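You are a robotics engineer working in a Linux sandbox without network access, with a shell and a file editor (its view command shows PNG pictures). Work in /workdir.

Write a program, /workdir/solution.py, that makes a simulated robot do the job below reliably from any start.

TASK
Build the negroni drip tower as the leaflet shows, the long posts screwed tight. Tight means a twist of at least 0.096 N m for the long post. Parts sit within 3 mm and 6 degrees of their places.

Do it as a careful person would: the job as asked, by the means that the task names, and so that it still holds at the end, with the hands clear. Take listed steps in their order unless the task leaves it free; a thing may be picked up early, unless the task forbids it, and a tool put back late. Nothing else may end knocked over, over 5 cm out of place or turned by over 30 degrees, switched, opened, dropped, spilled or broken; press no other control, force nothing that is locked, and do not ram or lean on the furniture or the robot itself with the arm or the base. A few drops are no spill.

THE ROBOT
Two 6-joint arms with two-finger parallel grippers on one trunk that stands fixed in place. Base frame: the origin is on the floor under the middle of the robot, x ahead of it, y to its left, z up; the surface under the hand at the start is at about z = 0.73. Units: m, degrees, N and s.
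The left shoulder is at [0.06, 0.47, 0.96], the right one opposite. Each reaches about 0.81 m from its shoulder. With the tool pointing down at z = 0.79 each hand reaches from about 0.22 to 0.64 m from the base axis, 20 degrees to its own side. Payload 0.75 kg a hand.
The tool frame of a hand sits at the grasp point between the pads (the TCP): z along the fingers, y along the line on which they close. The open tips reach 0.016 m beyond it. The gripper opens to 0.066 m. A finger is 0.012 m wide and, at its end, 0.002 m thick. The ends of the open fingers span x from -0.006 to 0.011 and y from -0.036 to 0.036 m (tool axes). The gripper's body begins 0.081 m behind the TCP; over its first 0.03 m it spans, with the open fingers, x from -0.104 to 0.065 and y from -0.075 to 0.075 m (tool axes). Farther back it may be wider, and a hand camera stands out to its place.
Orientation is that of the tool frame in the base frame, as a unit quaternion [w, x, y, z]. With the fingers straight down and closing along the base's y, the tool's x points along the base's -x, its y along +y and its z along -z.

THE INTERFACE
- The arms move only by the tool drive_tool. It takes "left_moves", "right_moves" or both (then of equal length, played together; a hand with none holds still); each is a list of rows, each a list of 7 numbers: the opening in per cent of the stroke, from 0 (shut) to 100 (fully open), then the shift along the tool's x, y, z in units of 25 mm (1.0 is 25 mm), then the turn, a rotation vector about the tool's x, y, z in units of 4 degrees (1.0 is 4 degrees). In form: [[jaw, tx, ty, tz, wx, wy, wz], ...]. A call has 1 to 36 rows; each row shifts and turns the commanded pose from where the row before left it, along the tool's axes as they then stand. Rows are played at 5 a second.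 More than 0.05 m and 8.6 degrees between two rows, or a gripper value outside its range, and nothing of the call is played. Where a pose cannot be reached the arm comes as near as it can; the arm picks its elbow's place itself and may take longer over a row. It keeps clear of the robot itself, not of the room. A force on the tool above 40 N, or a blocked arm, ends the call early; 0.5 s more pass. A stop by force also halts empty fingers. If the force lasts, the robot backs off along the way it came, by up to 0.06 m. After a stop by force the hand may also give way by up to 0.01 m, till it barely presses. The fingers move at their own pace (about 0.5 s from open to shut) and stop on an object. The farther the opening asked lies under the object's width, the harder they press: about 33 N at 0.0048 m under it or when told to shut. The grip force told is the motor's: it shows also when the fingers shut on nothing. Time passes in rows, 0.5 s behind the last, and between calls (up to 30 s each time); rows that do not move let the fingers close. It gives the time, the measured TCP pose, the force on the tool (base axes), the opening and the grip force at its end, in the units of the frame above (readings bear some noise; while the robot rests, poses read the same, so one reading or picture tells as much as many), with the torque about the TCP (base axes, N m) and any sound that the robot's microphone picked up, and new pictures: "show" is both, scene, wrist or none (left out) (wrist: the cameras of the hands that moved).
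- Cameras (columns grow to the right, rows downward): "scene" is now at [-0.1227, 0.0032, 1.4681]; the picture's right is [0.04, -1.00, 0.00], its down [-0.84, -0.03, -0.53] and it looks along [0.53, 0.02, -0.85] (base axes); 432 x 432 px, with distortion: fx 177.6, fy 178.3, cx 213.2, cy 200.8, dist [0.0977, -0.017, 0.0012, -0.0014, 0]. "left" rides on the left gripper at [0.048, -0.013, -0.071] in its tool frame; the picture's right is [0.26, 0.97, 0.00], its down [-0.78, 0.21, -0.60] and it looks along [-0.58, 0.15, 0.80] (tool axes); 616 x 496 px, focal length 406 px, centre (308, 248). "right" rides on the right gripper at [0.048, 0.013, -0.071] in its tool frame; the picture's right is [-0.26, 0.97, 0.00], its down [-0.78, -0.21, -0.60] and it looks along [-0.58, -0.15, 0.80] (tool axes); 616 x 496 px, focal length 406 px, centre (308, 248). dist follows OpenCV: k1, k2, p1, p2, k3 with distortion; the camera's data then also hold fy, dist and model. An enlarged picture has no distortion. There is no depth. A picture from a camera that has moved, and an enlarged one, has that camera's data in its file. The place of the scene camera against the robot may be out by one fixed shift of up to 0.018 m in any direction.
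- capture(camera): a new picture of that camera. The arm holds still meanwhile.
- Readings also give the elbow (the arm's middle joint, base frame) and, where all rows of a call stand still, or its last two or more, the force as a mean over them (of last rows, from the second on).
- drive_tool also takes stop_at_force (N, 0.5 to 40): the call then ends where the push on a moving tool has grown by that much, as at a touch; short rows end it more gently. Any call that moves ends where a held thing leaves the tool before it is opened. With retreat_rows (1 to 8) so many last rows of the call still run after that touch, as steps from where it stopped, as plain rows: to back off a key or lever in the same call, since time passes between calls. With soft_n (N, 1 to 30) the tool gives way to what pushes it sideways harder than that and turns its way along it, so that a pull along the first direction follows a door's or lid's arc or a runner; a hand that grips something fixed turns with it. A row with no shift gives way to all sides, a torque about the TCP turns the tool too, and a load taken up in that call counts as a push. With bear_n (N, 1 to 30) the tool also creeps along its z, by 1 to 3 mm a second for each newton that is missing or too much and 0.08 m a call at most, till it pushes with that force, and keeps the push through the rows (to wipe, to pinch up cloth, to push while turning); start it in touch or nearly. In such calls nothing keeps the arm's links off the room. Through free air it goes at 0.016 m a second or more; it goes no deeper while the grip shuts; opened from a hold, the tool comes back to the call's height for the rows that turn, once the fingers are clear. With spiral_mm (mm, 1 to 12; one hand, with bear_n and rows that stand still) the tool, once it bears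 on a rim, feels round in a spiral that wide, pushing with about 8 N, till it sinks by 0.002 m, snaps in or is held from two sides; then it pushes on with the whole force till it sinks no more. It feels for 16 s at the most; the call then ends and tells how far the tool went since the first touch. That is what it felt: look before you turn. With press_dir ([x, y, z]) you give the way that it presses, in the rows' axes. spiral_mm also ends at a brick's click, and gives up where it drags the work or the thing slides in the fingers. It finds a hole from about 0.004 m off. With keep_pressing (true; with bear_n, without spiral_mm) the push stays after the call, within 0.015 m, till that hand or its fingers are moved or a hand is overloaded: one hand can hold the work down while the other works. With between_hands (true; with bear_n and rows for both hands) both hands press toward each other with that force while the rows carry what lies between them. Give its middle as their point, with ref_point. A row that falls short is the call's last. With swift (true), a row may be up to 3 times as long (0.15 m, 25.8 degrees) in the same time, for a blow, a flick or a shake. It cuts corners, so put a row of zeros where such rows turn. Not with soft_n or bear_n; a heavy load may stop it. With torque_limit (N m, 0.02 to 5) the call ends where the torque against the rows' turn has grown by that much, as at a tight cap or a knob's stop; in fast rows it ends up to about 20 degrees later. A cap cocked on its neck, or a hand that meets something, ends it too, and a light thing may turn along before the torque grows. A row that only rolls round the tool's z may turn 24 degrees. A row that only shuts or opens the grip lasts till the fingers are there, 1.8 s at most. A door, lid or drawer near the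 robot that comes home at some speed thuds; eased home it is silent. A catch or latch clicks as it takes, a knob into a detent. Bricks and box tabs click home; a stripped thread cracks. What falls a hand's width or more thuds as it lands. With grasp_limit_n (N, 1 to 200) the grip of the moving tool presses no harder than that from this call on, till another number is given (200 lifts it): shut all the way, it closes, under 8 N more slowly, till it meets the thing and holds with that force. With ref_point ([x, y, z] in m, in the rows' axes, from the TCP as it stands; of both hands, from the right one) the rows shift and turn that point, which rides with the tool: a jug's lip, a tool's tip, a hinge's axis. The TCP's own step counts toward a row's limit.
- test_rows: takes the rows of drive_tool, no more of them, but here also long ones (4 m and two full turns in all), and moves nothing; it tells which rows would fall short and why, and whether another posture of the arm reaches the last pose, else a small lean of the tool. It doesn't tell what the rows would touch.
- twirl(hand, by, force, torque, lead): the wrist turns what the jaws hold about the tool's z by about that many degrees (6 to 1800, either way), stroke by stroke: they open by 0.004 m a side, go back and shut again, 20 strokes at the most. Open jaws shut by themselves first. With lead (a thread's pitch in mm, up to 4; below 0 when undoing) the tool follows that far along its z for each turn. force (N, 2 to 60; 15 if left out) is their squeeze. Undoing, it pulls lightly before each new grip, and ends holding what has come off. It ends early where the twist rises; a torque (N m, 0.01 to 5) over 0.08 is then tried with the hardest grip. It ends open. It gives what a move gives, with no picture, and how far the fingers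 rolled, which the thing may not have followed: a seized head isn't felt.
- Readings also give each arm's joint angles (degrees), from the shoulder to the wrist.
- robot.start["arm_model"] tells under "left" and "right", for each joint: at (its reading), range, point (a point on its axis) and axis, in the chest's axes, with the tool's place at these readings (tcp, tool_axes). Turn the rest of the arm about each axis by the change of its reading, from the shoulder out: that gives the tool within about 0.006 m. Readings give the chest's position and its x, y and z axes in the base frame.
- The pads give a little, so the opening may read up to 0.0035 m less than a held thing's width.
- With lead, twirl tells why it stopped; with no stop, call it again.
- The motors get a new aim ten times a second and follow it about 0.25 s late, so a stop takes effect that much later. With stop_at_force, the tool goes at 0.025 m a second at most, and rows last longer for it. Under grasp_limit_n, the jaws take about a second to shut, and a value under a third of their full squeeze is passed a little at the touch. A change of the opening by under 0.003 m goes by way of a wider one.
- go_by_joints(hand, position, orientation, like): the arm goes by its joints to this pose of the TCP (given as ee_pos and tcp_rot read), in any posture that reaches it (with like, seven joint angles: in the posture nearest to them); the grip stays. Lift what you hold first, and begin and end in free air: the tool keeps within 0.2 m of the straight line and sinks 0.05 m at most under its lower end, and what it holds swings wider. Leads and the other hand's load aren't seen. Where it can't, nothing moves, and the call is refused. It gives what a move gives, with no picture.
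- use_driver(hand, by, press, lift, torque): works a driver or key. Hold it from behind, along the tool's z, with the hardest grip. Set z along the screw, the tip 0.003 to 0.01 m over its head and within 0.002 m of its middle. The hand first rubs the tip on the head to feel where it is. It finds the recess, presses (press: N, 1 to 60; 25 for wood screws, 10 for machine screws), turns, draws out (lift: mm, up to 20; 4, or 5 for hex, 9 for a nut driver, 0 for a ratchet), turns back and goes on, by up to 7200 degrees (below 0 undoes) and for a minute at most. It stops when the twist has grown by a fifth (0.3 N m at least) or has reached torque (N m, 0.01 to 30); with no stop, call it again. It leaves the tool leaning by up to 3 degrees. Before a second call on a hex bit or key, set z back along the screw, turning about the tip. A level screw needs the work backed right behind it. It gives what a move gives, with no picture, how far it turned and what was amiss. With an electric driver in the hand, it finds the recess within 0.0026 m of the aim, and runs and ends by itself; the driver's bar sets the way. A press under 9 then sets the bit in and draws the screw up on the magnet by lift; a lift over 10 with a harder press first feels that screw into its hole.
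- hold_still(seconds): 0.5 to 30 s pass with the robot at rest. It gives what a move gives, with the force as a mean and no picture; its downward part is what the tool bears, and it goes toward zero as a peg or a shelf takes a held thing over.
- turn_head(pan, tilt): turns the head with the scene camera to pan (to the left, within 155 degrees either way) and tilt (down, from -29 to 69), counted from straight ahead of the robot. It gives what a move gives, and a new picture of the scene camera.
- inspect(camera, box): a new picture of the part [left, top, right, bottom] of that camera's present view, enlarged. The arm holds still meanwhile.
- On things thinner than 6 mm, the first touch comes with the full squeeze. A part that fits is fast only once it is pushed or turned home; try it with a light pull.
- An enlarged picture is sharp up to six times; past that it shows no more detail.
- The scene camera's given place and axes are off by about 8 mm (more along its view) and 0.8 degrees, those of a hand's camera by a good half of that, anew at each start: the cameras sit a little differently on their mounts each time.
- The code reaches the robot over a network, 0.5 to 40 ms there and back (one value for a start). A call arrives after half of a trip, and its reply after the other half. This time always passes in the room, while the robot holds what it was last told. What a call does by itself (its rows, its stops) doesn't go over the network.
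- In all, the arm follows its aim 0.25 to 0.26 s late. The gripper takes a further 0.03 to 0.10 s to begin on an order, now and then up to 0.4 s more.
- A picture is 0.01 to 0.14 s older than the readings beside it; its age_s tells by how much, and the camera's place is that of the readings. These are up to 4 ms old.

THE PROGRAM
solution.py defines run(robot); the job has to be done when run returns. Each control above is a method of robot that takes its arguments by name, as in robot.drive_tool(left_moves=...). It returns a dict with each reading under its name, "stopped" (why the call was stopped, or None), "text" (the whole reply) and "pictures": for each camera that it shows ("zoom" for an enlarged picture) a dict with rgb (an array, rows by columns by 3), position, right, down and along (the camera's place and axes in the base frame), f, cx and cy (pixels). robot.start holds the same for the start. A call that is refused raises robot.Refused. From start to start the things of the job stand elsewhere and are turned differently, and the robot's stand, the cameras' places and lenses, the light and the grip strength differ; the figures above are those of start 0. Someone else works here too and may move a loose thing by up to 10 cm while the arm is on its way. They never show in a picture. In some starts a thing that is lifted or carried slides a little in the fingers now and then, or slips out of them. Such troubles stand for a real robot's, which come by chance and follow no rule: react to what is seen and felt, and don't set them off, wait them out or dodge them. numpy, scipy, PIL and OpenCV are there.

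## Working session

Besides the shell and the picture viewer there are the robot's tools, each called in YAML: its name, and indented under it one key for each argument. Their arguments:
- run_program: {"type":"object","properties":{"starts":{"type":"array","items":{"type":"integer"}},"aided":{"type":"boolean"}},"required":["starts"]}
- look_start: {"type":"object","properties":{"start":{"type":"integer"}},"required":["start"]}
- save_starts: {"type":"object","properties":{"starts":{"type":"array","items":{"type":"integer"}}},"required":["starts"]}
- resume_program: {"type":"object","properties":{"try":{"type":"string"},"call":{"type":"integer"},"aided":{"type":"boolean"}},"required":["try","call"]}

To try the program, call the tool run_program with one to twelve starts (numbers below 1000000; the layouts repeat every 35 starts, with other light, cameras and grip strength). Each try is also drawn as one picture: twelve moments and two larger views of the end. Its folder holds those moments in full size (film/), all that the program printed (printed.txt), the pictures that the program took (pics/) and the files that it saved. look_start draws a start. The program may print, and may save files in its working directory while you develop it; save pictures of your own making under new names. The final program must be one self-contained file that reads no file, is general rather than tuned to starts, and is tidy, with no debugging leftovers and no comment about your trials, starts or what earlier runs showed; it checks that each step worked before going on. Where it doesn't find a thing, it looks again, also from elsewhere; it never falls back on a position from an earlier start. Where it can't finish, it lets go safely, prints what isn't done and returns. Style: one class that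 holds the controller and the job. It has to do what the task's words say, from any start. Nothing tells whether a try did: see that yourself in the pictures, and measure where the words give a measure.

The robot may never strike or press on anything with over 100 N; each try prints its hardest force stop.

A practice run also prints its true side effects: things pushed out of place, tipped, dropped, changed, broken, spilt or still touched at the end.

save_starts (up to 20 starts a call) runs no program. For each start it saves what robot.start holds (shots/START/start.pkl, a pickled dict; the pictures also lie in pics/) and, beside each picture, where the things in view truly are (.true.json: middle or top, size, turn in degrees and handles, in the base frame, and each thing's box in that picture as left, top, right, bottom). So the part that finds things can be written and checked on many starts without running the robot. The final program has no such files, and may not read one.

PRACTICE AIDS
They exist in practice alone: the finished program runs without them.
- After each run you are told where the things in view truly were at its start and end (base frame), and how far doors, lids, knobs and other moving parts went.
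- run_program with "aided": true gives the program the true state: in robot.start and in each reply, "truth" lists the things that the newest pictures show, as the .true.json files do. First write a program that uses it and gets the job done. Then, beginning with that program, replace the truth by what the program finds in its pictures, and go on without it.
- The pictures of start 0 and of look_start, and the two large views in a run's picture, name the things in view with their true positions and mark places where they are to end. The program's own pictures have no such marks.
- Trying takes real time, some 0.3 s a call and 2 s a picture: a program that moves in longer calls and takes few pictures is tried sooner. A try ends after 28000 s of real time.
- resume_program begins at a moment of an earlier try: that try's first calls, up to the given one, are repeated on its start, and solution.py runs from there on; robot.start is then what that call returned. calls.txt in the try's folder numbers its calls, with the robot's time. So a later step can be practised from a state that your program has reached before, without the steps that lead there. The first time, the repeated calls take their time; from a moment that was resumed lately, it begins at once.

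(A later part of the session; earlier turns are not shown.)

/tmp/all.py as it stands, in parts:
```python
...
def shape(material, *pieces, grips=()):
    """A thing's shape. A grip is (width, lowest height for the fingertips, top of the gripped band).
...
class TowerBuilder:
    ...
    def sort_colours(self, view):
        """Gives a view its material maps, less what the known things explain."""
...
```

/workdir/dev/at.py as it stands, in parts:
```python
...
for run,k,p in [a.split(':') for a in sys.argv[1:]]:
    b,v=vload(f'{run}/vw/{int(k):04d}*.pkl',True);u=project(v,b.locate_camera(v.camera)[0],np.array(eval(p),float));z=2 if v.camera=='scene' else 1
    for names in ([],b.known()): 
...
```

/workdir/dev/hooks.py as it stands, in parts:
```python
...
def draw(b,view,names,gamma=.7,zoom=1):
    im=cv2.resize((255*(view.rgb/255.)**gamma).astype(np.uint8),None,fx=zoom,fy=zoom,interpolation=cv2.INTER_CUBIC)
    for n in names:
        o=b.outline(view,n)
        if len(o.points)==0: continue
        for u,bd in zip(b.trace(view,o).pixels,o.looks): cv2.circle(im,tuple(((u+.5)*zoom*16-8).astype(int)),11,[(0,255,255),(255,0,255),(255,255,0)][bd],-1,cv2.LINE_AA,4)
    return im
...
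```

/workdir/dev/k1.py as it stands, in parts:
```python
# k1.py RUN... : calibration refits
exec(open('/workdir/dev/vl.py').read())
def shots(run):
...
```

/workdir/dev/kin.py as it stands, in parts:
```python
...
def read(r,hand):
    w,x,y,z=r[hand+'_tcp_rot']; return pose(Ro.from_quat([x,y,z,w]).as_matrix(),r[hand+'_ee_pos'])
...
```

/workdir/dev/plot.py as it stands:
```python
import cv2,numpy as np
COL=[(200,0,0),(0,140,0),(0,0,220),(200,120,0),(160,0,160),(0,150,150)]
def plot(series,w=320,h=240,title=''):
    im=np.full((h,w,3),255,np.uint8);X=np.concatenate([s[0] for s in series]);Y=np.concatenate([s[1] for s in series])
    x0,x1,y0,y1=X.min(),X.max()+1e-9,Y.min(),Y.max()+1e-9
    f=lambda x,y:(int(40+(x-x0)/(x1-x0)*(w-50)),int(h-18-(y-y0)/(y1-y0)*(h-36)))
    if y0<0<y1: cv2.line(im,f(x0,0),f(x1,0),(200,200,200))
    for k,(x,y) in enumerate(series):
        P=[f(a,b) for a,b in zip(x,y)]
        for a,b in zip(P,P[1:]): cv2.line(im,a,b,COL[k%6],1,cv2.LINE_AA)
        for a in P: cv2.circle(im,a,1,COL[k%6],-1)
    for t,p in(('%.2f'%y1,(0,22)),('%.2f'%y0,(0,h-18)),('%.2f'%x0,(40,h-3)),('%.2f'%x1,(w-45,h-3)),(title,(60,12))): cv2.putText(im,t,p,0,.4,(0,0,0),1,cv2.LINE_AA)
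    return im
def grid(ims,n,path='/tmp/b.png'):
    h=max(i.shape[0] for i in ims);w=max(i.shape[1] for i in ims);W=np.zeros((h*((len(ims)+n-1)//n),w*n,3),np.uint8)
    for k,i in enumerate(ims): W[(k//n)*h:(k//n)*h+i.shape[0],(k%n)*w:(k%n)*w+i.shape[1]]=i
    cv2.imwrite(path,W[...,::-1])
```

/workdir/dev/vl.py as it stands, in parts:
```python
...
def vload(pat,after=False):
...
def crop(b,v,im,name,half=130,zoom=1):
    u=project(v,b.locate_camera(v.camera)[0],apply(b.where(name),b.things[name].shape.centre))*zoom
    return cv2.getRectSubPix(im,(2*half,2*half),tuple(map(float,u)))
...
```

View /tmp/b.png

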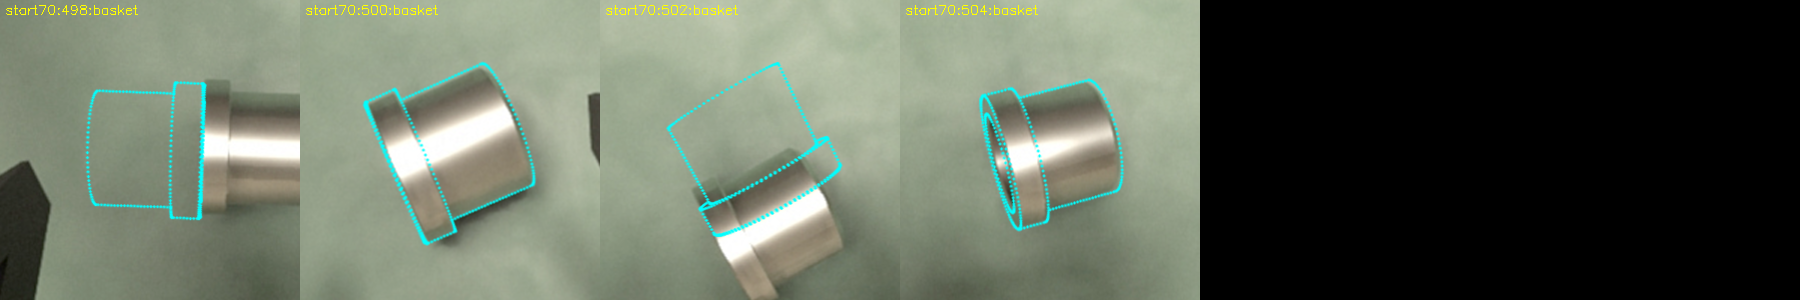

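```bash
cd /workdir && sed -n 180,448p src/a_geometry.py
```

```text
    shoulder = line - np.arctan2(lower * np.sin(bend), upper + lower * np.cos(bend)) - crank
    rest = (turn(2, bearing) @ turn(1, shoulder + bend + crank)).T @ tool
    return np.array([side * bearing, shoulder, bend + crank, side * np.arctan2(rest[1, 2], rest[0, 2]),
                     np.arccos(np.clip(rest[2, 2], -1, 1)), side * np.arctan2(rest[2, 1], -rest[2, 0])])


def from_shoulder(hand, points):
    """The level distance and the bearing of points from an arm's shoulder."""
    x, y, _ = (points - SHOULDER[hand][:3, 3]).T
    return np.hypot(x, y), np.arctan2(y, x)


def joint_lag(q):
    """How far each joint comes to rest from its command after moving down (first row) or up."""
    reach = 306 * np.sin(q[1] + 0.2) + 300 * np.sin(q[1] + q[2]) + 50 * np.sin(q[1] + q[2] + q[4])
    return np.array([[0.12, 0.0043 * reach - 0.15, 0.95, 0.24, 0.3, 0.08],
                     [-0.13, 0.0006 * reach - 0.03, 0.03, -0.2, -0.24, -0.1]]) * DEG


def joint_room(q):
    """How far the nearest joint is from the end of its usable range."""
    return min((q - JOINT_LOW).min(), (JOINT_HIGH - q).min())


def opening_for(width):
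    return min(width + 15, OPEN)


# ---------------------------------------------------------------- shapes

GRID = 0.25


def turned(profile, creases=(), bands=(), rims=(), shoulder=(), frame=np.eye(4)):
    """A solid of revolution with its visible circles (radius, height).

    Glass has painted bands, rims that show from afar as dark lines on the near side or all round,
    and perhaps a shoulder whose contour shows from above.
    """
    profile = np.array(profile, float)
    radius, height = profile.max(0)
    section = np.vstack([profile, profile[::-1] * (-1, 1)])
    filled = np.zeros((int((height + 16) / GRID), int((radius + 16) / GRID)), np.uint8)
    cv2.fillPoly(filled, [np.round((section + 8) / GRID).astype(np.int32)], 1)
    field = (cv2.distanceTransform(1 - filled, cv2.DIST_L2, 3) - cv2.distanceTransform(filled, cv2.DIST_L2, 3)) * GRID
    return Record(round=True, profile=profile, creases=creases, bands=bands, rims=rims, shoulder=shoulder,
                  field=field, frame=frame)


def board(length, width, height, holes=(), frame=np.eye(4)):
    """A box lying along x, with holes (x, radius, chamfer) along its middle line."""
    return Record(round=False, size=np.array([length, width, height], float), holes=holes, bands=(), frame=frame)


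def ring(radius, height, step, x=0.0):
    angles = np.linspace(0, 2 * np.pi, max(10, int(2 * np.pi * radius / step)), endpoint=False)
    cos, sin = np.cos(angles), np.sin(angles)
    return np.c_[x + radius * cos, radius * sin, 0 * cos + height], np.c_[-sin, cos, 0 * cos]


def stroke(start, end, step):
    start, end = np.array(start, float), np.array(end, float)
    count = max(1, int(norm(end - start) / step))
    parts = (np.arange(count)[:, None] + 0.5) / count
    return start + parts * (end - start), np.tile(unit(end - start), (count, 1))


def turned_edges(piece, eye, step, close):
    """Yields points, tangents and the look of the piece's edges, as seen from the eye."""
    profile, glass = piece.profile, bool(piece.bands)
    normals = unit(np.diff(profile, axis=0)[:, ::-1] * (1, -1))
    distance, bearing = np.hypot(eye[0], eye[1]), np.arctan2(eye[1], eye[0])

    def facing(normal, points):
        outward = unit(points * (1, 1, 0))
        return ((normal[0] * outward + normal[1] * UP) * unit(eye - points)).sum(1)

    def near_side(radius, height, whole=False):
        points, tangents = ring(radius, height, step)
        near = (facing((1, 0), points) > 0) | whole
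        return points[near], tangents[near]

    side_on = eye[2] - profile[:, 1].max() / 2 < 0.45 * distance
    end_on = distance - profile[:, 0].max() < 0.24 * (eye[2] - 30)
    for radius, height in () if end_on and piece.shoulder else piece.bands:
        for depth in (0, 2) if close else (1.0 if side_on else 0.5,):
            yield *near_side(radius, height - depth), EDGE if close else BRIGHT_LINE
    for radius, height, whole in piece.rims if not close else ():
        yield *near_side(radius, height, whole and not side_on), DARK_LINE
    for radius, height in piece.creases if close or not glass else ():
        yield *ring(radius, height, step), EDGE
    for k, ((r0, z0), (r1, z1), normal) in enumerate(zip(profile, profile[1:], normals)):
        if r0 > 0 and not glass and (r0, z0) not in piece.creases or end_on and (r0, z0) in piece.shoulder:
            points, tangents = ring(r0, z0, step)
            sides = facing(normals[k - 1], points), facing(normal, points)
            underside = min(normals[k - 1][1], normal[1]) < -0.9 and not glass
            outline = (np.maximum(*sides) > 0) & ((np.minimum(*sides) < 0) | underside)
            yield points[outline], tangents[outline], EDGE
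        if normal[0] > 0.3 and z1 - z0 > 2.5 and (not glass or side_on or close and z1 > 25):
            cosine = (r0 - normal[1] / normal[0] * (eye[2] - z0)) / max(distance, 1e-6)
            spacing = step * (1.5 if glass and not side_on else 0.7)
            for angle in bearing + np.arccos(cosine) * np.array([-1, 1]) if abs(cosine) < 1 else ():
                cos, sin = np.cos(angle), np.sin(angle)
                yield *stroke((r0 * cos, r0 * sin, z0), (r1 * cos, r1 * sin, z1), spacing), EDGE


def board_edges(piece, eye, step, close):
    length, width, height = piece.size
    corners = np.array([(1, 1), (-1, 1), (-1, -1), (1, -1)]) * (length / 2, width / 2)
    seen = [eye[1] > width / 2, eye[0] < -length / 2, eye[1] < -width / 2, eye[0] > length / 2]
    for k in range(4):
        a, b = corners[k], corners[(k + 1) % 4]
        yield *stroke((*a, height), (*b, height), step * min(1, 1.5 * norm(b - a) / length)), EDGE
        if seen[k]:
            yield *stroke((*a, 0), (*b, 0), 2 * step), EDGE
        if seen[k] != seen[k - 1]:
            yield *stroke((*a, 0), (*a, height), step), EDGE
    for x, radius, chamfer in piece.holes if eye[2] > height else ():
        yield *ring(radius + chamfer, height, step * (1.6 if radius > 15 else 0.5 if close else 0.7), x), EDGE


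def distance_to(piece, points):
    """Signed distance from points (in the piece's frame) to the piece; only small values are exact."""
    if piece.round:
        rows, columns = piece.field.shape
        row = np.clip((points[..., 2] + 8) / GRID + 0.5, 0, rows - 1).astype(int)
        column = np.minimum((np.hypot(points[..., 0], points[..., 1]) + 8) / GRID + 0.5, columns - 1).astype(int)
        return piece.field[row, column]
    result = (np.abs(points - (0, 0, piece.size[2] / 2)) - piece.size / 2).max(-1)
    for x, radius, _ in piece.holes:
        result = np.maximum(result, radius - np.hypot(points[..., 0] - x, points[..., 1]))
    return result


def skin(piece, step=5.0):
    """Points spread over the piece's outside."""
    if piece.round:
        top = int(piece.profile[:, 1].argmax()) + 2
        outer = piece.profile[:top]
        levels = [a + t * (b - a) for a, b in zip(outer, outer[1:])
                  for t in np.linspace(0, 1, int(norm(b - a) / step) + 1, endpoint=False)] + [outer[-1]]
        points = np.vstack([ring(radius, height, step)[0] for radius, height in levels])
    else:
        spacing = step * (1.4 if piece.size.max() < 260 else 3)
        axes = [np.linspace(0, 1, int(size / spacing) + 2) for size in piece.size]
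        grid = np.array(list(itertools.product(*axes)))
        points = (grid[((grid == 0) | (grid == 1)).any(1)] - (0.5, 0.5, 0)) * piece.size
    return apply(piece.frame, points)


def leanings(profile):
    """The tilts at which a turned thing can lie: those of the long edges of its section's hull."""
    section = np.vstack([profile, profile * (-1, 1)])
    corners = section[ConvexHull(section).vertices]
    edges = np.roll(corners, -1, axis=0) - corners
    return sorted(np.arctan2(dz, dr) for dr, dz in edges if dz >= 0 and np.hypot(dr, dz) > 12 and (dz > 0 or dr < 0))


def shape(material, *pieces, grips=()):
    """A thing's shape. A grip is (width, lowest height for the fingertips, top of the gripped band).

    A turned thing that stands on its head is gripped at its widest band, with the heights counted from the head.
    """
    result, first = cloud(np.vstack([skin(piece) for piece in pieces])), pieces[0]
    result.pieces, result.grips, result.height = pieces, grips, result.points[:, 2].max()
    result.material, result.round, result.glass = material, first.round, material == "glass"
    result.leanings, result.rests, result.head_grips, result.least_support = [], [], [], 0.3 if result.glass else 0.42
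    if first.round:
        radii, heights = first.profile[first.profile[:, 0] == first.profile[:, 0].max()].T
        result.leanings, result.band = leanings(first.profile), (heights.min(), heights.max())
        result.rests = sorted({*result.leanings, np.pi / 2})
        result.head_grips = [(2 * radii[0], result.height - heights.max() + 1, result.height - heights.min(), True)]
    result.size_error = 0.2 / (grips[0][0] if grips else 2 * result.radius)
    local = apply(inverse(first.frame), result.points)
    face = result.points if first.round else result.points[(local[:, 2] > first.size[2] - 0.1)
                                                           & (distance_to(first, local - UP) < 0)]
    if material == "steel":
        face = np.vstack([ring(radius, result.height - sunk, 4)[0] for radius, sunk in ((24, 0), (9, 7), (4, 7))])
    if material == "paper":
        face = face[face[:, 2] < 60]
    result.level = face[:, 2].mean()
    result.inside = (face + 0.15 * (face.mean(0) - face))[np.random.default_rng(0).permutation(len(face))[:60]]
    result.body = hull(np.vstack([ring(1.05 * r, z, 99)[0] for r, z in first.profile]) if first.round else result.points)
    return result


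def resting(form, tilt, yaw):
    """The pose of a thing that rests on the plane z = 0 with its middle over the origin."""
    frame = turn(2, yaw) @ turn(1, -tilt)
    return shift(*-apply(frame, form.centre)[:2], -apply(frame, form.points)[:, 2].min()) @ frame


# Ranges of brightness and of the two colour differences, counted from those of the table.
MATERIALS = {
    "table": [((-1.2, -0.14, -0.14), (0.5, 0.12, 0.12))],
    "paper": [((0.05, 0.2, -0.1), (1.2, 0.45, 0.14))],
    "china": [((0.35, 0.2, -0.12), (1.5, 0.42, 0.12))],
    "steel": [((-0.7, 0.3, -0.05), (0.55, 0.5, 0.18)), ((-0.35, 0.92, 0.55), (0.4, 1.5, 1.2))],
    "pale wood": [((-0.05, 0.55, 0.38), (0.7, 0.76, 0.7))],
    "dark wood": [((-1.3, 0.68, 0.25), (-0.08, 1.02, 0.7))],
    "brass": [((-1.3, 0.2, 0.65), (0.2, 0.75, 1.7)), ((-1.6, 0.75, 1.0), (0.0, 1.4, 1.9))],
    "copper": [((-1.8, 0.9, 0.55), (-0.3, 2.4, 1.2))],
}
# The share of its outline that has to show before a stray part counts as found.
CLEAR = {"china": 0.76, "pale wood": 0.67, "dark wood": 0.6, "copper": 0.55, "steel": 0.42, "brass": 0.3, "glass": 0.0}

SPAN = 66.0
SHAPES = {
    "base": shape("dark wood", board(200, 120, 26, [(-SPAN, 4.2, 0.6), (0, 28, 0.5), (SPAN, 4.2, 0.6)])),
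    "dark shelf": shape("dark wood", board(168, 54, 10, [(-SPAN, 5.5, 0.7), (0, 18, 0.7), (SPAN, 5.5, 0.7)]),
                        grips=[(54, -3, 10)]),
    "pale shelf": shape("pale wood", board(168, 54, 10, [(-SPAN, 5.5, 0.7), (0, 7, 0.7), (SPAN, 5.5, 0.7)]),
                        grips=[(54, -3, 10)]),
    "long post": shape("dark wood", turned(
        [(0, 0), (4, 0), (4, 12), (10.3, 12), (10.3, 124), (5, 124), (5, 147.5), (3, 150), (0, 150)],
        [(10.3, 12), (10.3, 124), (3, 150)]), grips=[(20.6, 88, 124)]),
    "short post": shape("dark wood", turned(
        [(0, 16), (5, 16), (5, 0), (10.3, 0), (10.3, 76), (5, 76), (5, 95.5), (3, 98), (0, 98)],
        [(10.3, 0), (10.3, 17), (10.3, 76), (3, 98)]), grips=[(20.6, 24, 60)]),
    "finial": shape("brass", turned(
        [(0, 13), (5, 13), (5, 0), (9, 0), (9, 19.5), (6.7, 24), (3, 26), (0, 26)], [(9, 0)]), grips=[(18, 4, 19.5)]),
    "funnel": shape("copper", turned(
        [(0, 0), (8, 0), (8, 16), (15.5, 16), (15.5, 31.5), (15, 32), (12.5, 32), (12.5, 20), (5, 18), (5, 5), (0, 5)],
        [(15.5, 31.5), (12.5, 32), (5, 18)]), grips=[(31, 18, 31.5)]),
    "basket": shape("steel", turned(
        [(0, 0), (20, 0), (20, 27), (23.7, 27), (23.7, 36.5), (23.2, 37), (17.5, 37), (16, 35.5), (16, 28), (0, 28)],
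        [(23.7, 36.5), (17.5, 37)]), grips=[(47.4, 29.5, 36.5)]),
    "spreader": shape("china", turned(
        [(0, 0), (15.5, 0), (15.5, 6), (23.5, 6), (23.5, 14), (22.5, 15), (0, 15)], [(23.5, 14)]), grips=[(47, 8, 14)]),
    "valve": shape("brass", turned(
        [(0, 0), (3, 0), (6.5, 6), (6.5, 20), (14.7, 20), (14.7, 42.3), (14, 43), (12.5, 43), (10.5, 41), (10.5, 30), (0, 30)],
        [(14.7, 42.3), (10.5, 41)]), turned(
        [(0, 0), (2, 0), (2, 7), (4.3, 7), (4.3, 10.3), (0, 10.3)], [(4.3, 10.3)],
        frame=shift(14.5, 0, 24) @ turn(1, np.pi / 2)), grips=[(29.4, 30, 42)]),
    "lid": shape("dark wood", turned(
        [(0, 0), (23.5, 0), (23.5, 6), (27.7, 6), (27.7, 11), (26.7, 12), (7, 12), (7, 24.5), (5.5, 26), (0, 26)],
        [(27.7, 11), (7, 12), (7, 24.5)]), grips=[(14, 14.5, 24.5)]),
    "flask": shape("glass", turned(
        [(0, 0), (27, 0), (27, 40), (24, 48), (12, 56), (12, 66), (9, 66), (0, 60)], [(12, 66), (9.5, 66)],
        [(27.2, 17.6), (27.2, 27.6), (27.2, 37.6)], [(10.5, 66, True)], [(27, 0), (27, 40), (24, 48)]),
        grips=[(54, 16, 40), (24, 57, 66)]),
    "chamber": shape("glass", turned(
        [(0, 0), (17.5, 0), (17.5, 21), (24, 21), (24, 57), (21, 57), (21, 22), (0, 22)], [(24, 57), (21, 57)],
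        [(24.2, 34.5), (24.2, 46.5)], [(22.5, 57, True), (23.5, 23, False), (17, 23, True)]), grips=[(48, 33, 57)]),
    "reservoir": shape("glass", turned(
        [(0, 0), (10, 0), (10, 13), (27, 24), (27, 61), (24, 61), (24, 25), (0, 15)], [(27, 61), (24, 61)],
        [(27.2, 34.5), (27.2, 43.5), (27.2, 52.5)], [(25.5, 61, True), (26.5, 25, False)]), grips=[(54, 34, 61)]),
    "rack": shape("pale wood", board(230, 60, 22)),
    "long block": shape("pale wood", board(240, 70, 28, [(-85, 8.5, 0), (-10, 18, 0), (75, 10.5, 0)])),
    "small block": shape("pale wood", board(60, 60, 28, [(0, 8, 0)])),
    "shelf rest": shape("pale wood", *(board(14, 168, 14, frame=shift(x)) for x in (-40, 40)), board(66, 14, 8)),
    "leaflet": shape("paper", board(424, 304, 4, frame=turn(0, 60 * DEG) @ shift(y=152))),
}

# The leaflet's steps: each part with its seat on the base (x, z), and how deep it goes in.
SEATS = {"long post 1": (-SPAN, 20, 6), "long post 2": (SPAN, 20, 6), "flask": (0, 20, 6), "funnel": (0, 70, 16),
         "dark shelf": (0, 138, 26), "chamber": (0, 127, 21), "basket": (0, 157, 27), "spreader": (0, 188, 6),
         "short post 1": (-SPAN, 148, 16), "short post 2": (SPAN, 148, 16), "pale shelf": (0, 224, 22),
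         "finial 1": (-SPAN, 234, 12), "finial 2": (SPAN, 234, 12), "valve": (0, 215, 19), "reservoir": (0, 244, 13),
         "lid": (0, 297.5, 7)}
SCREWED_HOME, RAIL, RECESS = 14.0, 14.0, 20.0
STROKE, SNUG, TIGHT = 300 * DEG, 0.1, 0.14
AWKWARD, MOST_TROUBLES, UPENDED = 15.0, 14, 115 * DEG
SHELVES = ("dark shelf", "pale shelf")
RACKED = {"long post 1": (-90, 10), "long post 2": (-30, 10), "short post 1": (30, 22), "short post 2": (90, 22)}
SHAPES["full rack"] = shape("pale wood", *SHAPES["rack"].pieces, *(
    Record(**vars(SHAPES[name[:-2]].pieces[0]) | {"frame": shift(x, 0, z)}) for name, (x, z) in RACKED.items()))
FIXTURES = ("leaflet", "rack", "shelf rest", "long block", "small block")
TIPPY, ON_VALVE = ("reservoir", "valve", "funnel"), ("reservoir", "lid")
```

```bash
cd /workdir && grep -n "basket" runs/042_start70/log.txt | sed -n 1,200p | cut -c1-190 | awk 'NR>8' | head -70; cat dev/hooks.py | head -120
```

```text
97:  ex 65 basket [339 -88 748] err[-4 -8  0] t0/0
356:  see 300 right base:0.78/0.1 chamber:0.57/0.1 basket:0.66/0.1
460:  see 390 scene basket:0.69/0.0
557:  see 449 right base:0.74/0.0 shelfrest:0.83/0.0 longpost1:0.82/0.0 longpost2:0.66/0.1 flask:0.45/0.0 funnel:0.74/0.1 darkshelf:0.92/0.1 basket:0.54/0.1 spreader:0.89/0.1 paleshelf:0.56/
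590:install['basket'] call 470 t=1195.3 cpu=195
592:  see 473 right basket:0.69/0.6
598:  see 478 right basket:0.71/1.7
599:  see 478 right basket:0.80/3.5
600:  slid 478 basket [4.8 -2.9 49.5 y-30 t151.0]
602:!! call 479 install['basket'] Failure the right arm was stopped: stopped in row 8 (right hand): the held thing left the tool; the commanded pose is now the measured one ['install', 'plac
616:  see 495 scene basket:0.76/0.7
620:  see 498 right basket:0.33/0.8
621:  see 498 right basket:0.34/0.0
624:  see 500 right basket:0.36/6.2
625:  see 500 right basket:0.39/3.9
626:  see 500 right basket:0.36/0.0
629:  see 502 right basket:0.32/0.7
630:  see 502 right basket:0.37/7.4
631:  see 502 right basket:0.36/0.0
634:  see 504 right basket:0.63/8.0
635:  see 504 right basket:0.47/0.8
636:  see 504 right basket:0.53/0.0
637:  ex 504 basket [ 346 -144  752] err[ -5 -10   0] t83/81 LOST
638:  see 504 scene basket:0.56/3.9
642:  see 506 right basket:0.65/1.9
643:  see 506 right basket:0.58/1.2
644:  see 506 right basket:0.59/0.0
647:  see 508 right basket:0.81/1.1
648:  see 508 right basket:0.70/2.2
649:  see 508 right basket:0.82/0.0
653:  see 512 left basket:0.64/7.8
654:  see 512 left basket:0.52/0.0
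658:  see 516 right basket:0.78/4.8
659:  see 516 right basket:0.63/17.5
660:  see 516 right basket:0.77/0.0
661:  ex 516 basket [309  48 895] err[-42 182 143] t1/81 LOST
665:  see 518 right basket:0.61/2.4
669:  see 520 right basket:0.60/6.2
670:  see 520 right basket:0.64/7.4
671:  see 520 right basket:0.71/0.0
675:  see 525 left basket:0.46/6.0
676:  see 525 left basket:0.51/3.8
677:  see 525 left basket:0.50/0.0
680:  see 527 left basket:0.65/1.2
681:  see 527 left basket:0.61/3.0
682:  see 527 left basket:0.66/0.0
685:  see 529 left basket:0.58/3.7
686:  see 529 left basket:0.66/10.6
687:  see 529 left basket:0.57/0.0
688:  ex 529 basket [287  69 903] err[-64 203 151] t82/81 LOST
691:  see 531 left basket:0.63/19.1
695:  see 533 left basket:0.61/6.4
698:  see 535 left basket:0.72/4.8
699:  see 535 left basket:0.70/1.2
700:  see 535 left basket:0.69/0.0
703:  see 538 left basket:0.61/20.4
704:  see 538 left basket:0.64/3.4
705:  see 538 left basket:0.62/0.0
708:  see 540 left basket:0.67/7.6
709:  see 540 left basket:0.54/3.4
710:  see 540 left basket:0.64/0.0
711:  ex 540 basket [308  57 889] err[-43 191 137] t8/81 LOST
723:  find_all 553 missing ['basket']
724:  find_all 553 missing ['basket']
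728:  see 555 right basket:0.31/5.0
733:  see 558 left basket:0.53/1.5
734:  see 558 left basket:0.35/0.3
735:  see 558 left basket:0.65/0.0
738:  see 560 left basket:0.72/22.7
739:  see 560 left basket:0.71/3.4


# ======== dev hooks
import pickle,time,traceback,os
cv2.setNumThreads(1);MOST_TROUBLES=7
np.set_printoptions(precision=2,suppress=True,linewidth=220)
KIND={'tower base':'base','copper funnel':'funnel','infusion chamber':'chamber','peel basket':'basket','drip spreader':'spreader','drip valve':'valve','reservoir lid':'lid'}
LOG=open('log.txt','w')
def say(*a):
    print(*a,file=LOG,flush=True)
class Spy:
    def __init__(s,r):
        s.r=r;s.start=r.start;s.Refused=r.Refused;s.n=0;s.last=r.start;s.truth=[];s.note(r.start);s.pics=0
    def note(s,rep):
        for t in rep.get('truth') or ():
            t=dict(t,kind=KIND.get(t['name'],t['name']),c=1e3*np.array(t['centre']),n=s.n)
            twin=t['kind'] in('finial','long post','short post')
            old=[o for o in s.truth if o['kind']==t['kind']]
            if twin and len(old)==2: old=[min(old,key=lambda o:(o['n']==s.n,norm(o['c']-t['c'])>3,o['n'],norm(o['c']-t['c'])))]
            elif twin: old=[o for o in old if norm(o['c']-t['c'])<3]
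            s.truth=[o for o in s.truth if not any(o is x for x in old)]+[t]
    def __getattr__(s,k):
        f=getattr(s.r,k)
        def g(**kw):
            rep=f(**kw);s.n+=1;s.last=rep;s.pics+=bool(rep.get('pictures'))
            extra=[l for l in rep['text'].split('\n') if not l.startswith(('left_','right_','chest','head','time_s'))]
            if rep.get('stopped') or any(w in ' '.join(extra) for w in('sound','heard','short','thud','crack')): say('  CALL',s.n,k,'|',rep.get('stopped'),'|',' | '.join(extra)[:400])
            s.note(rep)
            return rep
        return g
def draw(b,view,names,gamma=.7,zoom=1):
    im=cv2.resize((255*(view.rgb/255.)**gamma).astype(np.uint8),None,fx=zoom,fy=zoom,interpolation=cv2.INTER_CUBIC)
    for n in names:
        o=b.outline(view,n)
        if len(o.points)==0: continue
        for u,bd in zip(b.trace(view,o).pixels,o.looks): cv2.circle(im,tuple(((u+.5)*zoom*16-8).astype(int)),11,[(0,255,255),(255,0,255),(255,255,0)][bd],-1,cv2.LINE_AA,4)
    return im
def calstr(b):
    return '\n'.join(f"{h} off {b.mean[a.offsets]/DEG} stand {b.mean[a.stand[:2]]/DEG} {b.mean[a.stand[3:]]} mount {b.mean[a.mount[:3]]/DEG} {b.mean[a.mount[3:]]}" for h,a in b.arms.items())+f"\nscene {b.mean[b.scene.mount[:3]]/DEG} {b.mean[b.scene.mount[3:]]}"
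def ps(T): return f"[{T[0,3]:.1f} {T[1,3]:.1f} {T[2,3]:.1f} y{yaw_of(T)/DEG:.0f} t{tilt_of(T)/DEG:.1f}]"
def middle(b,n):
    f=b.things[n].shape;return apply(b.where(n),f.centre*(0,0,1) if f.round else f.centre)
def versus(b,n):
    c=middle(b,n);ts=[t for t in b.robot.truth if t['kind']==b.things[n].kind]
    if not ts: return f'{n} {ps(b.where(n))}'
    t=min(ts,key=lambda t:norm(t['c']-c));y=f" dyaw{wrap(yaw_of(b.where(n))-t['yaw']*DEG,np.pi)/DEG:.1f}" if n=='valve' or not b.things[n].shape.round else ''
    return f"{n} {np.round(c).astype(int)} err{np.round(c-t['c']).astype(int)} t{tilt_of(b.where(n))/DEG:.0f}/{t['tilt']}{y}"+(' (old)' if t['n']<b.robot.n-1 else '')+(' LOST' if b.things[n].lost else '')
def snapshot(b,tag):
    os.makedirs('st',exist_ok=True)
    d={k:v for k,v in b.__dict__.items() if k not in('robot','things')}
    d['things']={n:Record(**{k:v for k,v in t.__dict__.items() if k!='shape'}) for n,t in b.things.items()}
    pickle.dump(d,open(f'st/{b.robot.n:04d}_{tag}.pkl','wb'))
def reload(b,path):
    import glob;path=glob.glob('/workdir/runs/'+path)[0];b.robot.n=int(os.path.basename(path)[:4])
    d=pickle.load(open(path,'rb'));b.__dict__.update(d)
    for t in b.things.values(): t.shape=SHAPES[t.kind]
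class Dev(TowerBuilder):
    def observe(s,view,names,*a,**k):
        old={n:s.where(n) for n in names}
        r=super().observe(view,names,*a,**k);seen=[n for n in r if r[n] is not None]
        if seen:
            say('  see',s.robot.n,view.camera,' '.join(f"{n.replace(' ','')[:10]}:{r[n]:.2f}/{norm(s.where(n)[:3,3]-old[n][:3,3]):.1f}" for n in seen))
        return r
    def follow(s,hand,path,free=True):
        super().follow(hand,path,free);a=s.arms[hand];T=links(hand,path[-1])[-1]
        say('  go',s.robot.n,hand[0],len(path),'q',np.round(path[-1]/DEG).astype(int),'err',a.read[:3,3]-T[:3,3],'%.2f'%(norm(rotation_between(a.read,T))/DEG),'F',a.force,'gap %.1f'%a.gap)
    def keep(s,view,tag=''):
        os.makedirs('vw',exist_ok=True);m,c,t=s.saved()
        pickle.dump((Record(camera=view.camera,png=cv2.imencode('.jpg',view.rgb[...,::-1],[1,97,cv2.IMWRITE_JPEG_SAMPLING_FACTOR,0x111111])[1],jpg=True,f=view.f,centre=view.centre),m,c.astype(np.float32),{n:Record(**{k:v for k,v in x.__dict__.items() if k!='shape'}) for n,x in t.items()},s.arms,Record(mount=s.scene.mount,given=s.scene.given),s.table_rays),open(f'vw/{s.robot.n:04d}{tag}.pkl','wb'))
    def drive(s,hand,commands,**k):
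        if getattr(Dev,'pending',None): s.keep_after()
        return super().drive(hand,commands,**k)
    def keep_after(s):
        n,Dev.pending=Dev.pending,None;m,c,t=s.saved()
        pickle.dump((m,{n:Record(**{k:v for k,v in x.__dict__.items() if k!='shape'}) for n,x in t.items()}),open(f'vw/after{n:04d}.pkl','wb'))
    def hand_view(s,hand):
        v=super().hand_view(hand);s.keep(v);Dev.pending=s.robot.n;return v
    def scene_view(s,point):
        if getattr(Dev,'pending',None): s.keep_after()
        x,y,z=apply(inverse(s.locate_camera("scene")[0]),point);v=s.view_of("scene",s.enlarge((x/z,y/z)));s.keep(v);Dev.pending=s.robot.n;return v
    def panorama(s):
        v=super().panorama();s.keep(v,'_pano');Dev.pending=s.robot.n;return v
    def roll(s,hand,angle,pace,**k):
        r=super().roll(hand,angle,pace,**k);say(('  roll' if 0<angle<1 else '  go roll')+' %.0f twist %.3f sq %.0f gap %.1f'%(angle/DEG,r,s.arms[hand].squeeze,s.arms[hand].gap));return r
def traced(name,snap=False):
    f=getattr(TowerBuilder,name)
    def g(s,*a,**k):
        if snap: snapshot(s,name)
        t=time.process_time();args=[x for x in a if isinstance(x,(str,int,float))];ind='' if snap else '  '
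        if snap: say(f'{name}{args} call {s.robot.n} t={s.robot.last.get("time_s")} cpu={t:.0f}')
        try: r=f(s,*a,**k)
        except (Failure,s.robot.Refused) as e:
            if not getattr(e,'told',0): say(f'!! call {s.robot.n} {name}{args}',type(e).__name__,e,[x.name for x in traceback.extract_tb(e.__traceback__) if x.name!='g']);e.told=1
            raise
        if name=='pick': say('  held',a[1].hand,'tilt',round(180-tilt_of(a[1].grasp)/DEG),'gap %.1f cost %.0f'%(s.arms[a[1].hand].gap,a[1].cost))
        elif name=='examine': say('  ex',s.robot.n,versus(s,a[0]))
        elif name=='check_seat': say('  seat',s.robot.n,versus(s,a[0]))
        elif name=='drag': say('  dragged',versus(s,'base'),'site',ps(s.site))
        elif name=='choose_site': say('  site',ps(s.where('base')),ps(s.site))
        elif name=='find_label': say('  label',s.label_side,versus(s,'base'));say(calstr(s))
        elif name=='misfit':
            if .7<r<5: say('  misfit',a[0],'%.2f'%r,ps(inverse(s.where('base')@shift(SEATS[a[0]][0],0,SEATS[a[0]][1]))@s.where(a[0])))
        elif name=='check_grip':
            if r: say('  slid',s.robot.n,a[1],ps(inverse(s.grasp_of(a[1]))))
        elif name=='twist_post':
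            if r: say('  twist %.3f'%r,ps(s.where('base')))
        elif name=='lower': say('  lower',s.robot.n,a[0],'%.1f'%r)
        elif name=='find_all': say('  find_all',s.robot.n,'missing',s.missing())
        return r
    setattr(Dev,name,g)
for _n in "survey work withdraw relocate push drag install screw_in put_down scan dig_out".split(): traced(_n,True)
for _n in 'check_grip lower pick examine check_seat choose_site find_label misfit find_all'.split(): traced(_n)

def photo(b,tag,point,half=36):
    p=b.robot.capture(camera='scene')['pictures']['scene'];v=b.view_of('scene',p);u=project(v,b.locate_camera('scene')[0],np.array(point,float))
    u=np.clip(u,half,431-half).astype(int);z=b.robot.inspect(camera='scene',box=[int(x) for x in (*(u-half),*(u+half))])['pictures']['zoom']
    cv2.imwrite(f'{tag}.png',z['rgb'][...,::-1]);return b.view_of('scene',z)
def finish(b,t0):
    snapshot(b,'end');say(calstr(b));say('END calls',b.robot.n,'pics',b.robot.pics,'cpu %.0f'%time.process_time(),'wall %.0f'%(time.time()-t0),'undone',b.undone(),'MB',__import__('resource').getrusage(0).ru_maxrss//1024)
    photo(b,'tower',b.where('base')[:3,3]+(0,0,150),62)
```

```bash
cd /workdir && cat > dev/x2.py <<'E'
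exec(open('/workdir/dev/vl.py').read())
from plot import grid
ims=[]
for a in sys.argv[1:]:
    run,k,n=a.split(':');n=n.replace('_',' ');b,v=vload(f"{run}/vw/{int(k):04d}*.pkl",after=True);b.sort_colours(v)
    m=np.dstack([v.materials[b.things[n].shape.material],v.materials['table'],0*v.materials['table']])
    ims.append(crop(b,v,draw(b,v,[n],zoom=1.5),n,150,1.5));ims.append(crop(b,v,cv2.resize((m*255).astype(np.uint8),None,fx=1.5,fy=1.5),n,150,1.5))
grid(ims,6)
E
OMP_NUM_THREADS=1 python3 dev/x2.py 042_start70:{498,500,502,504,506,508,516,520,527}:basket
```

```text
(no output)
```

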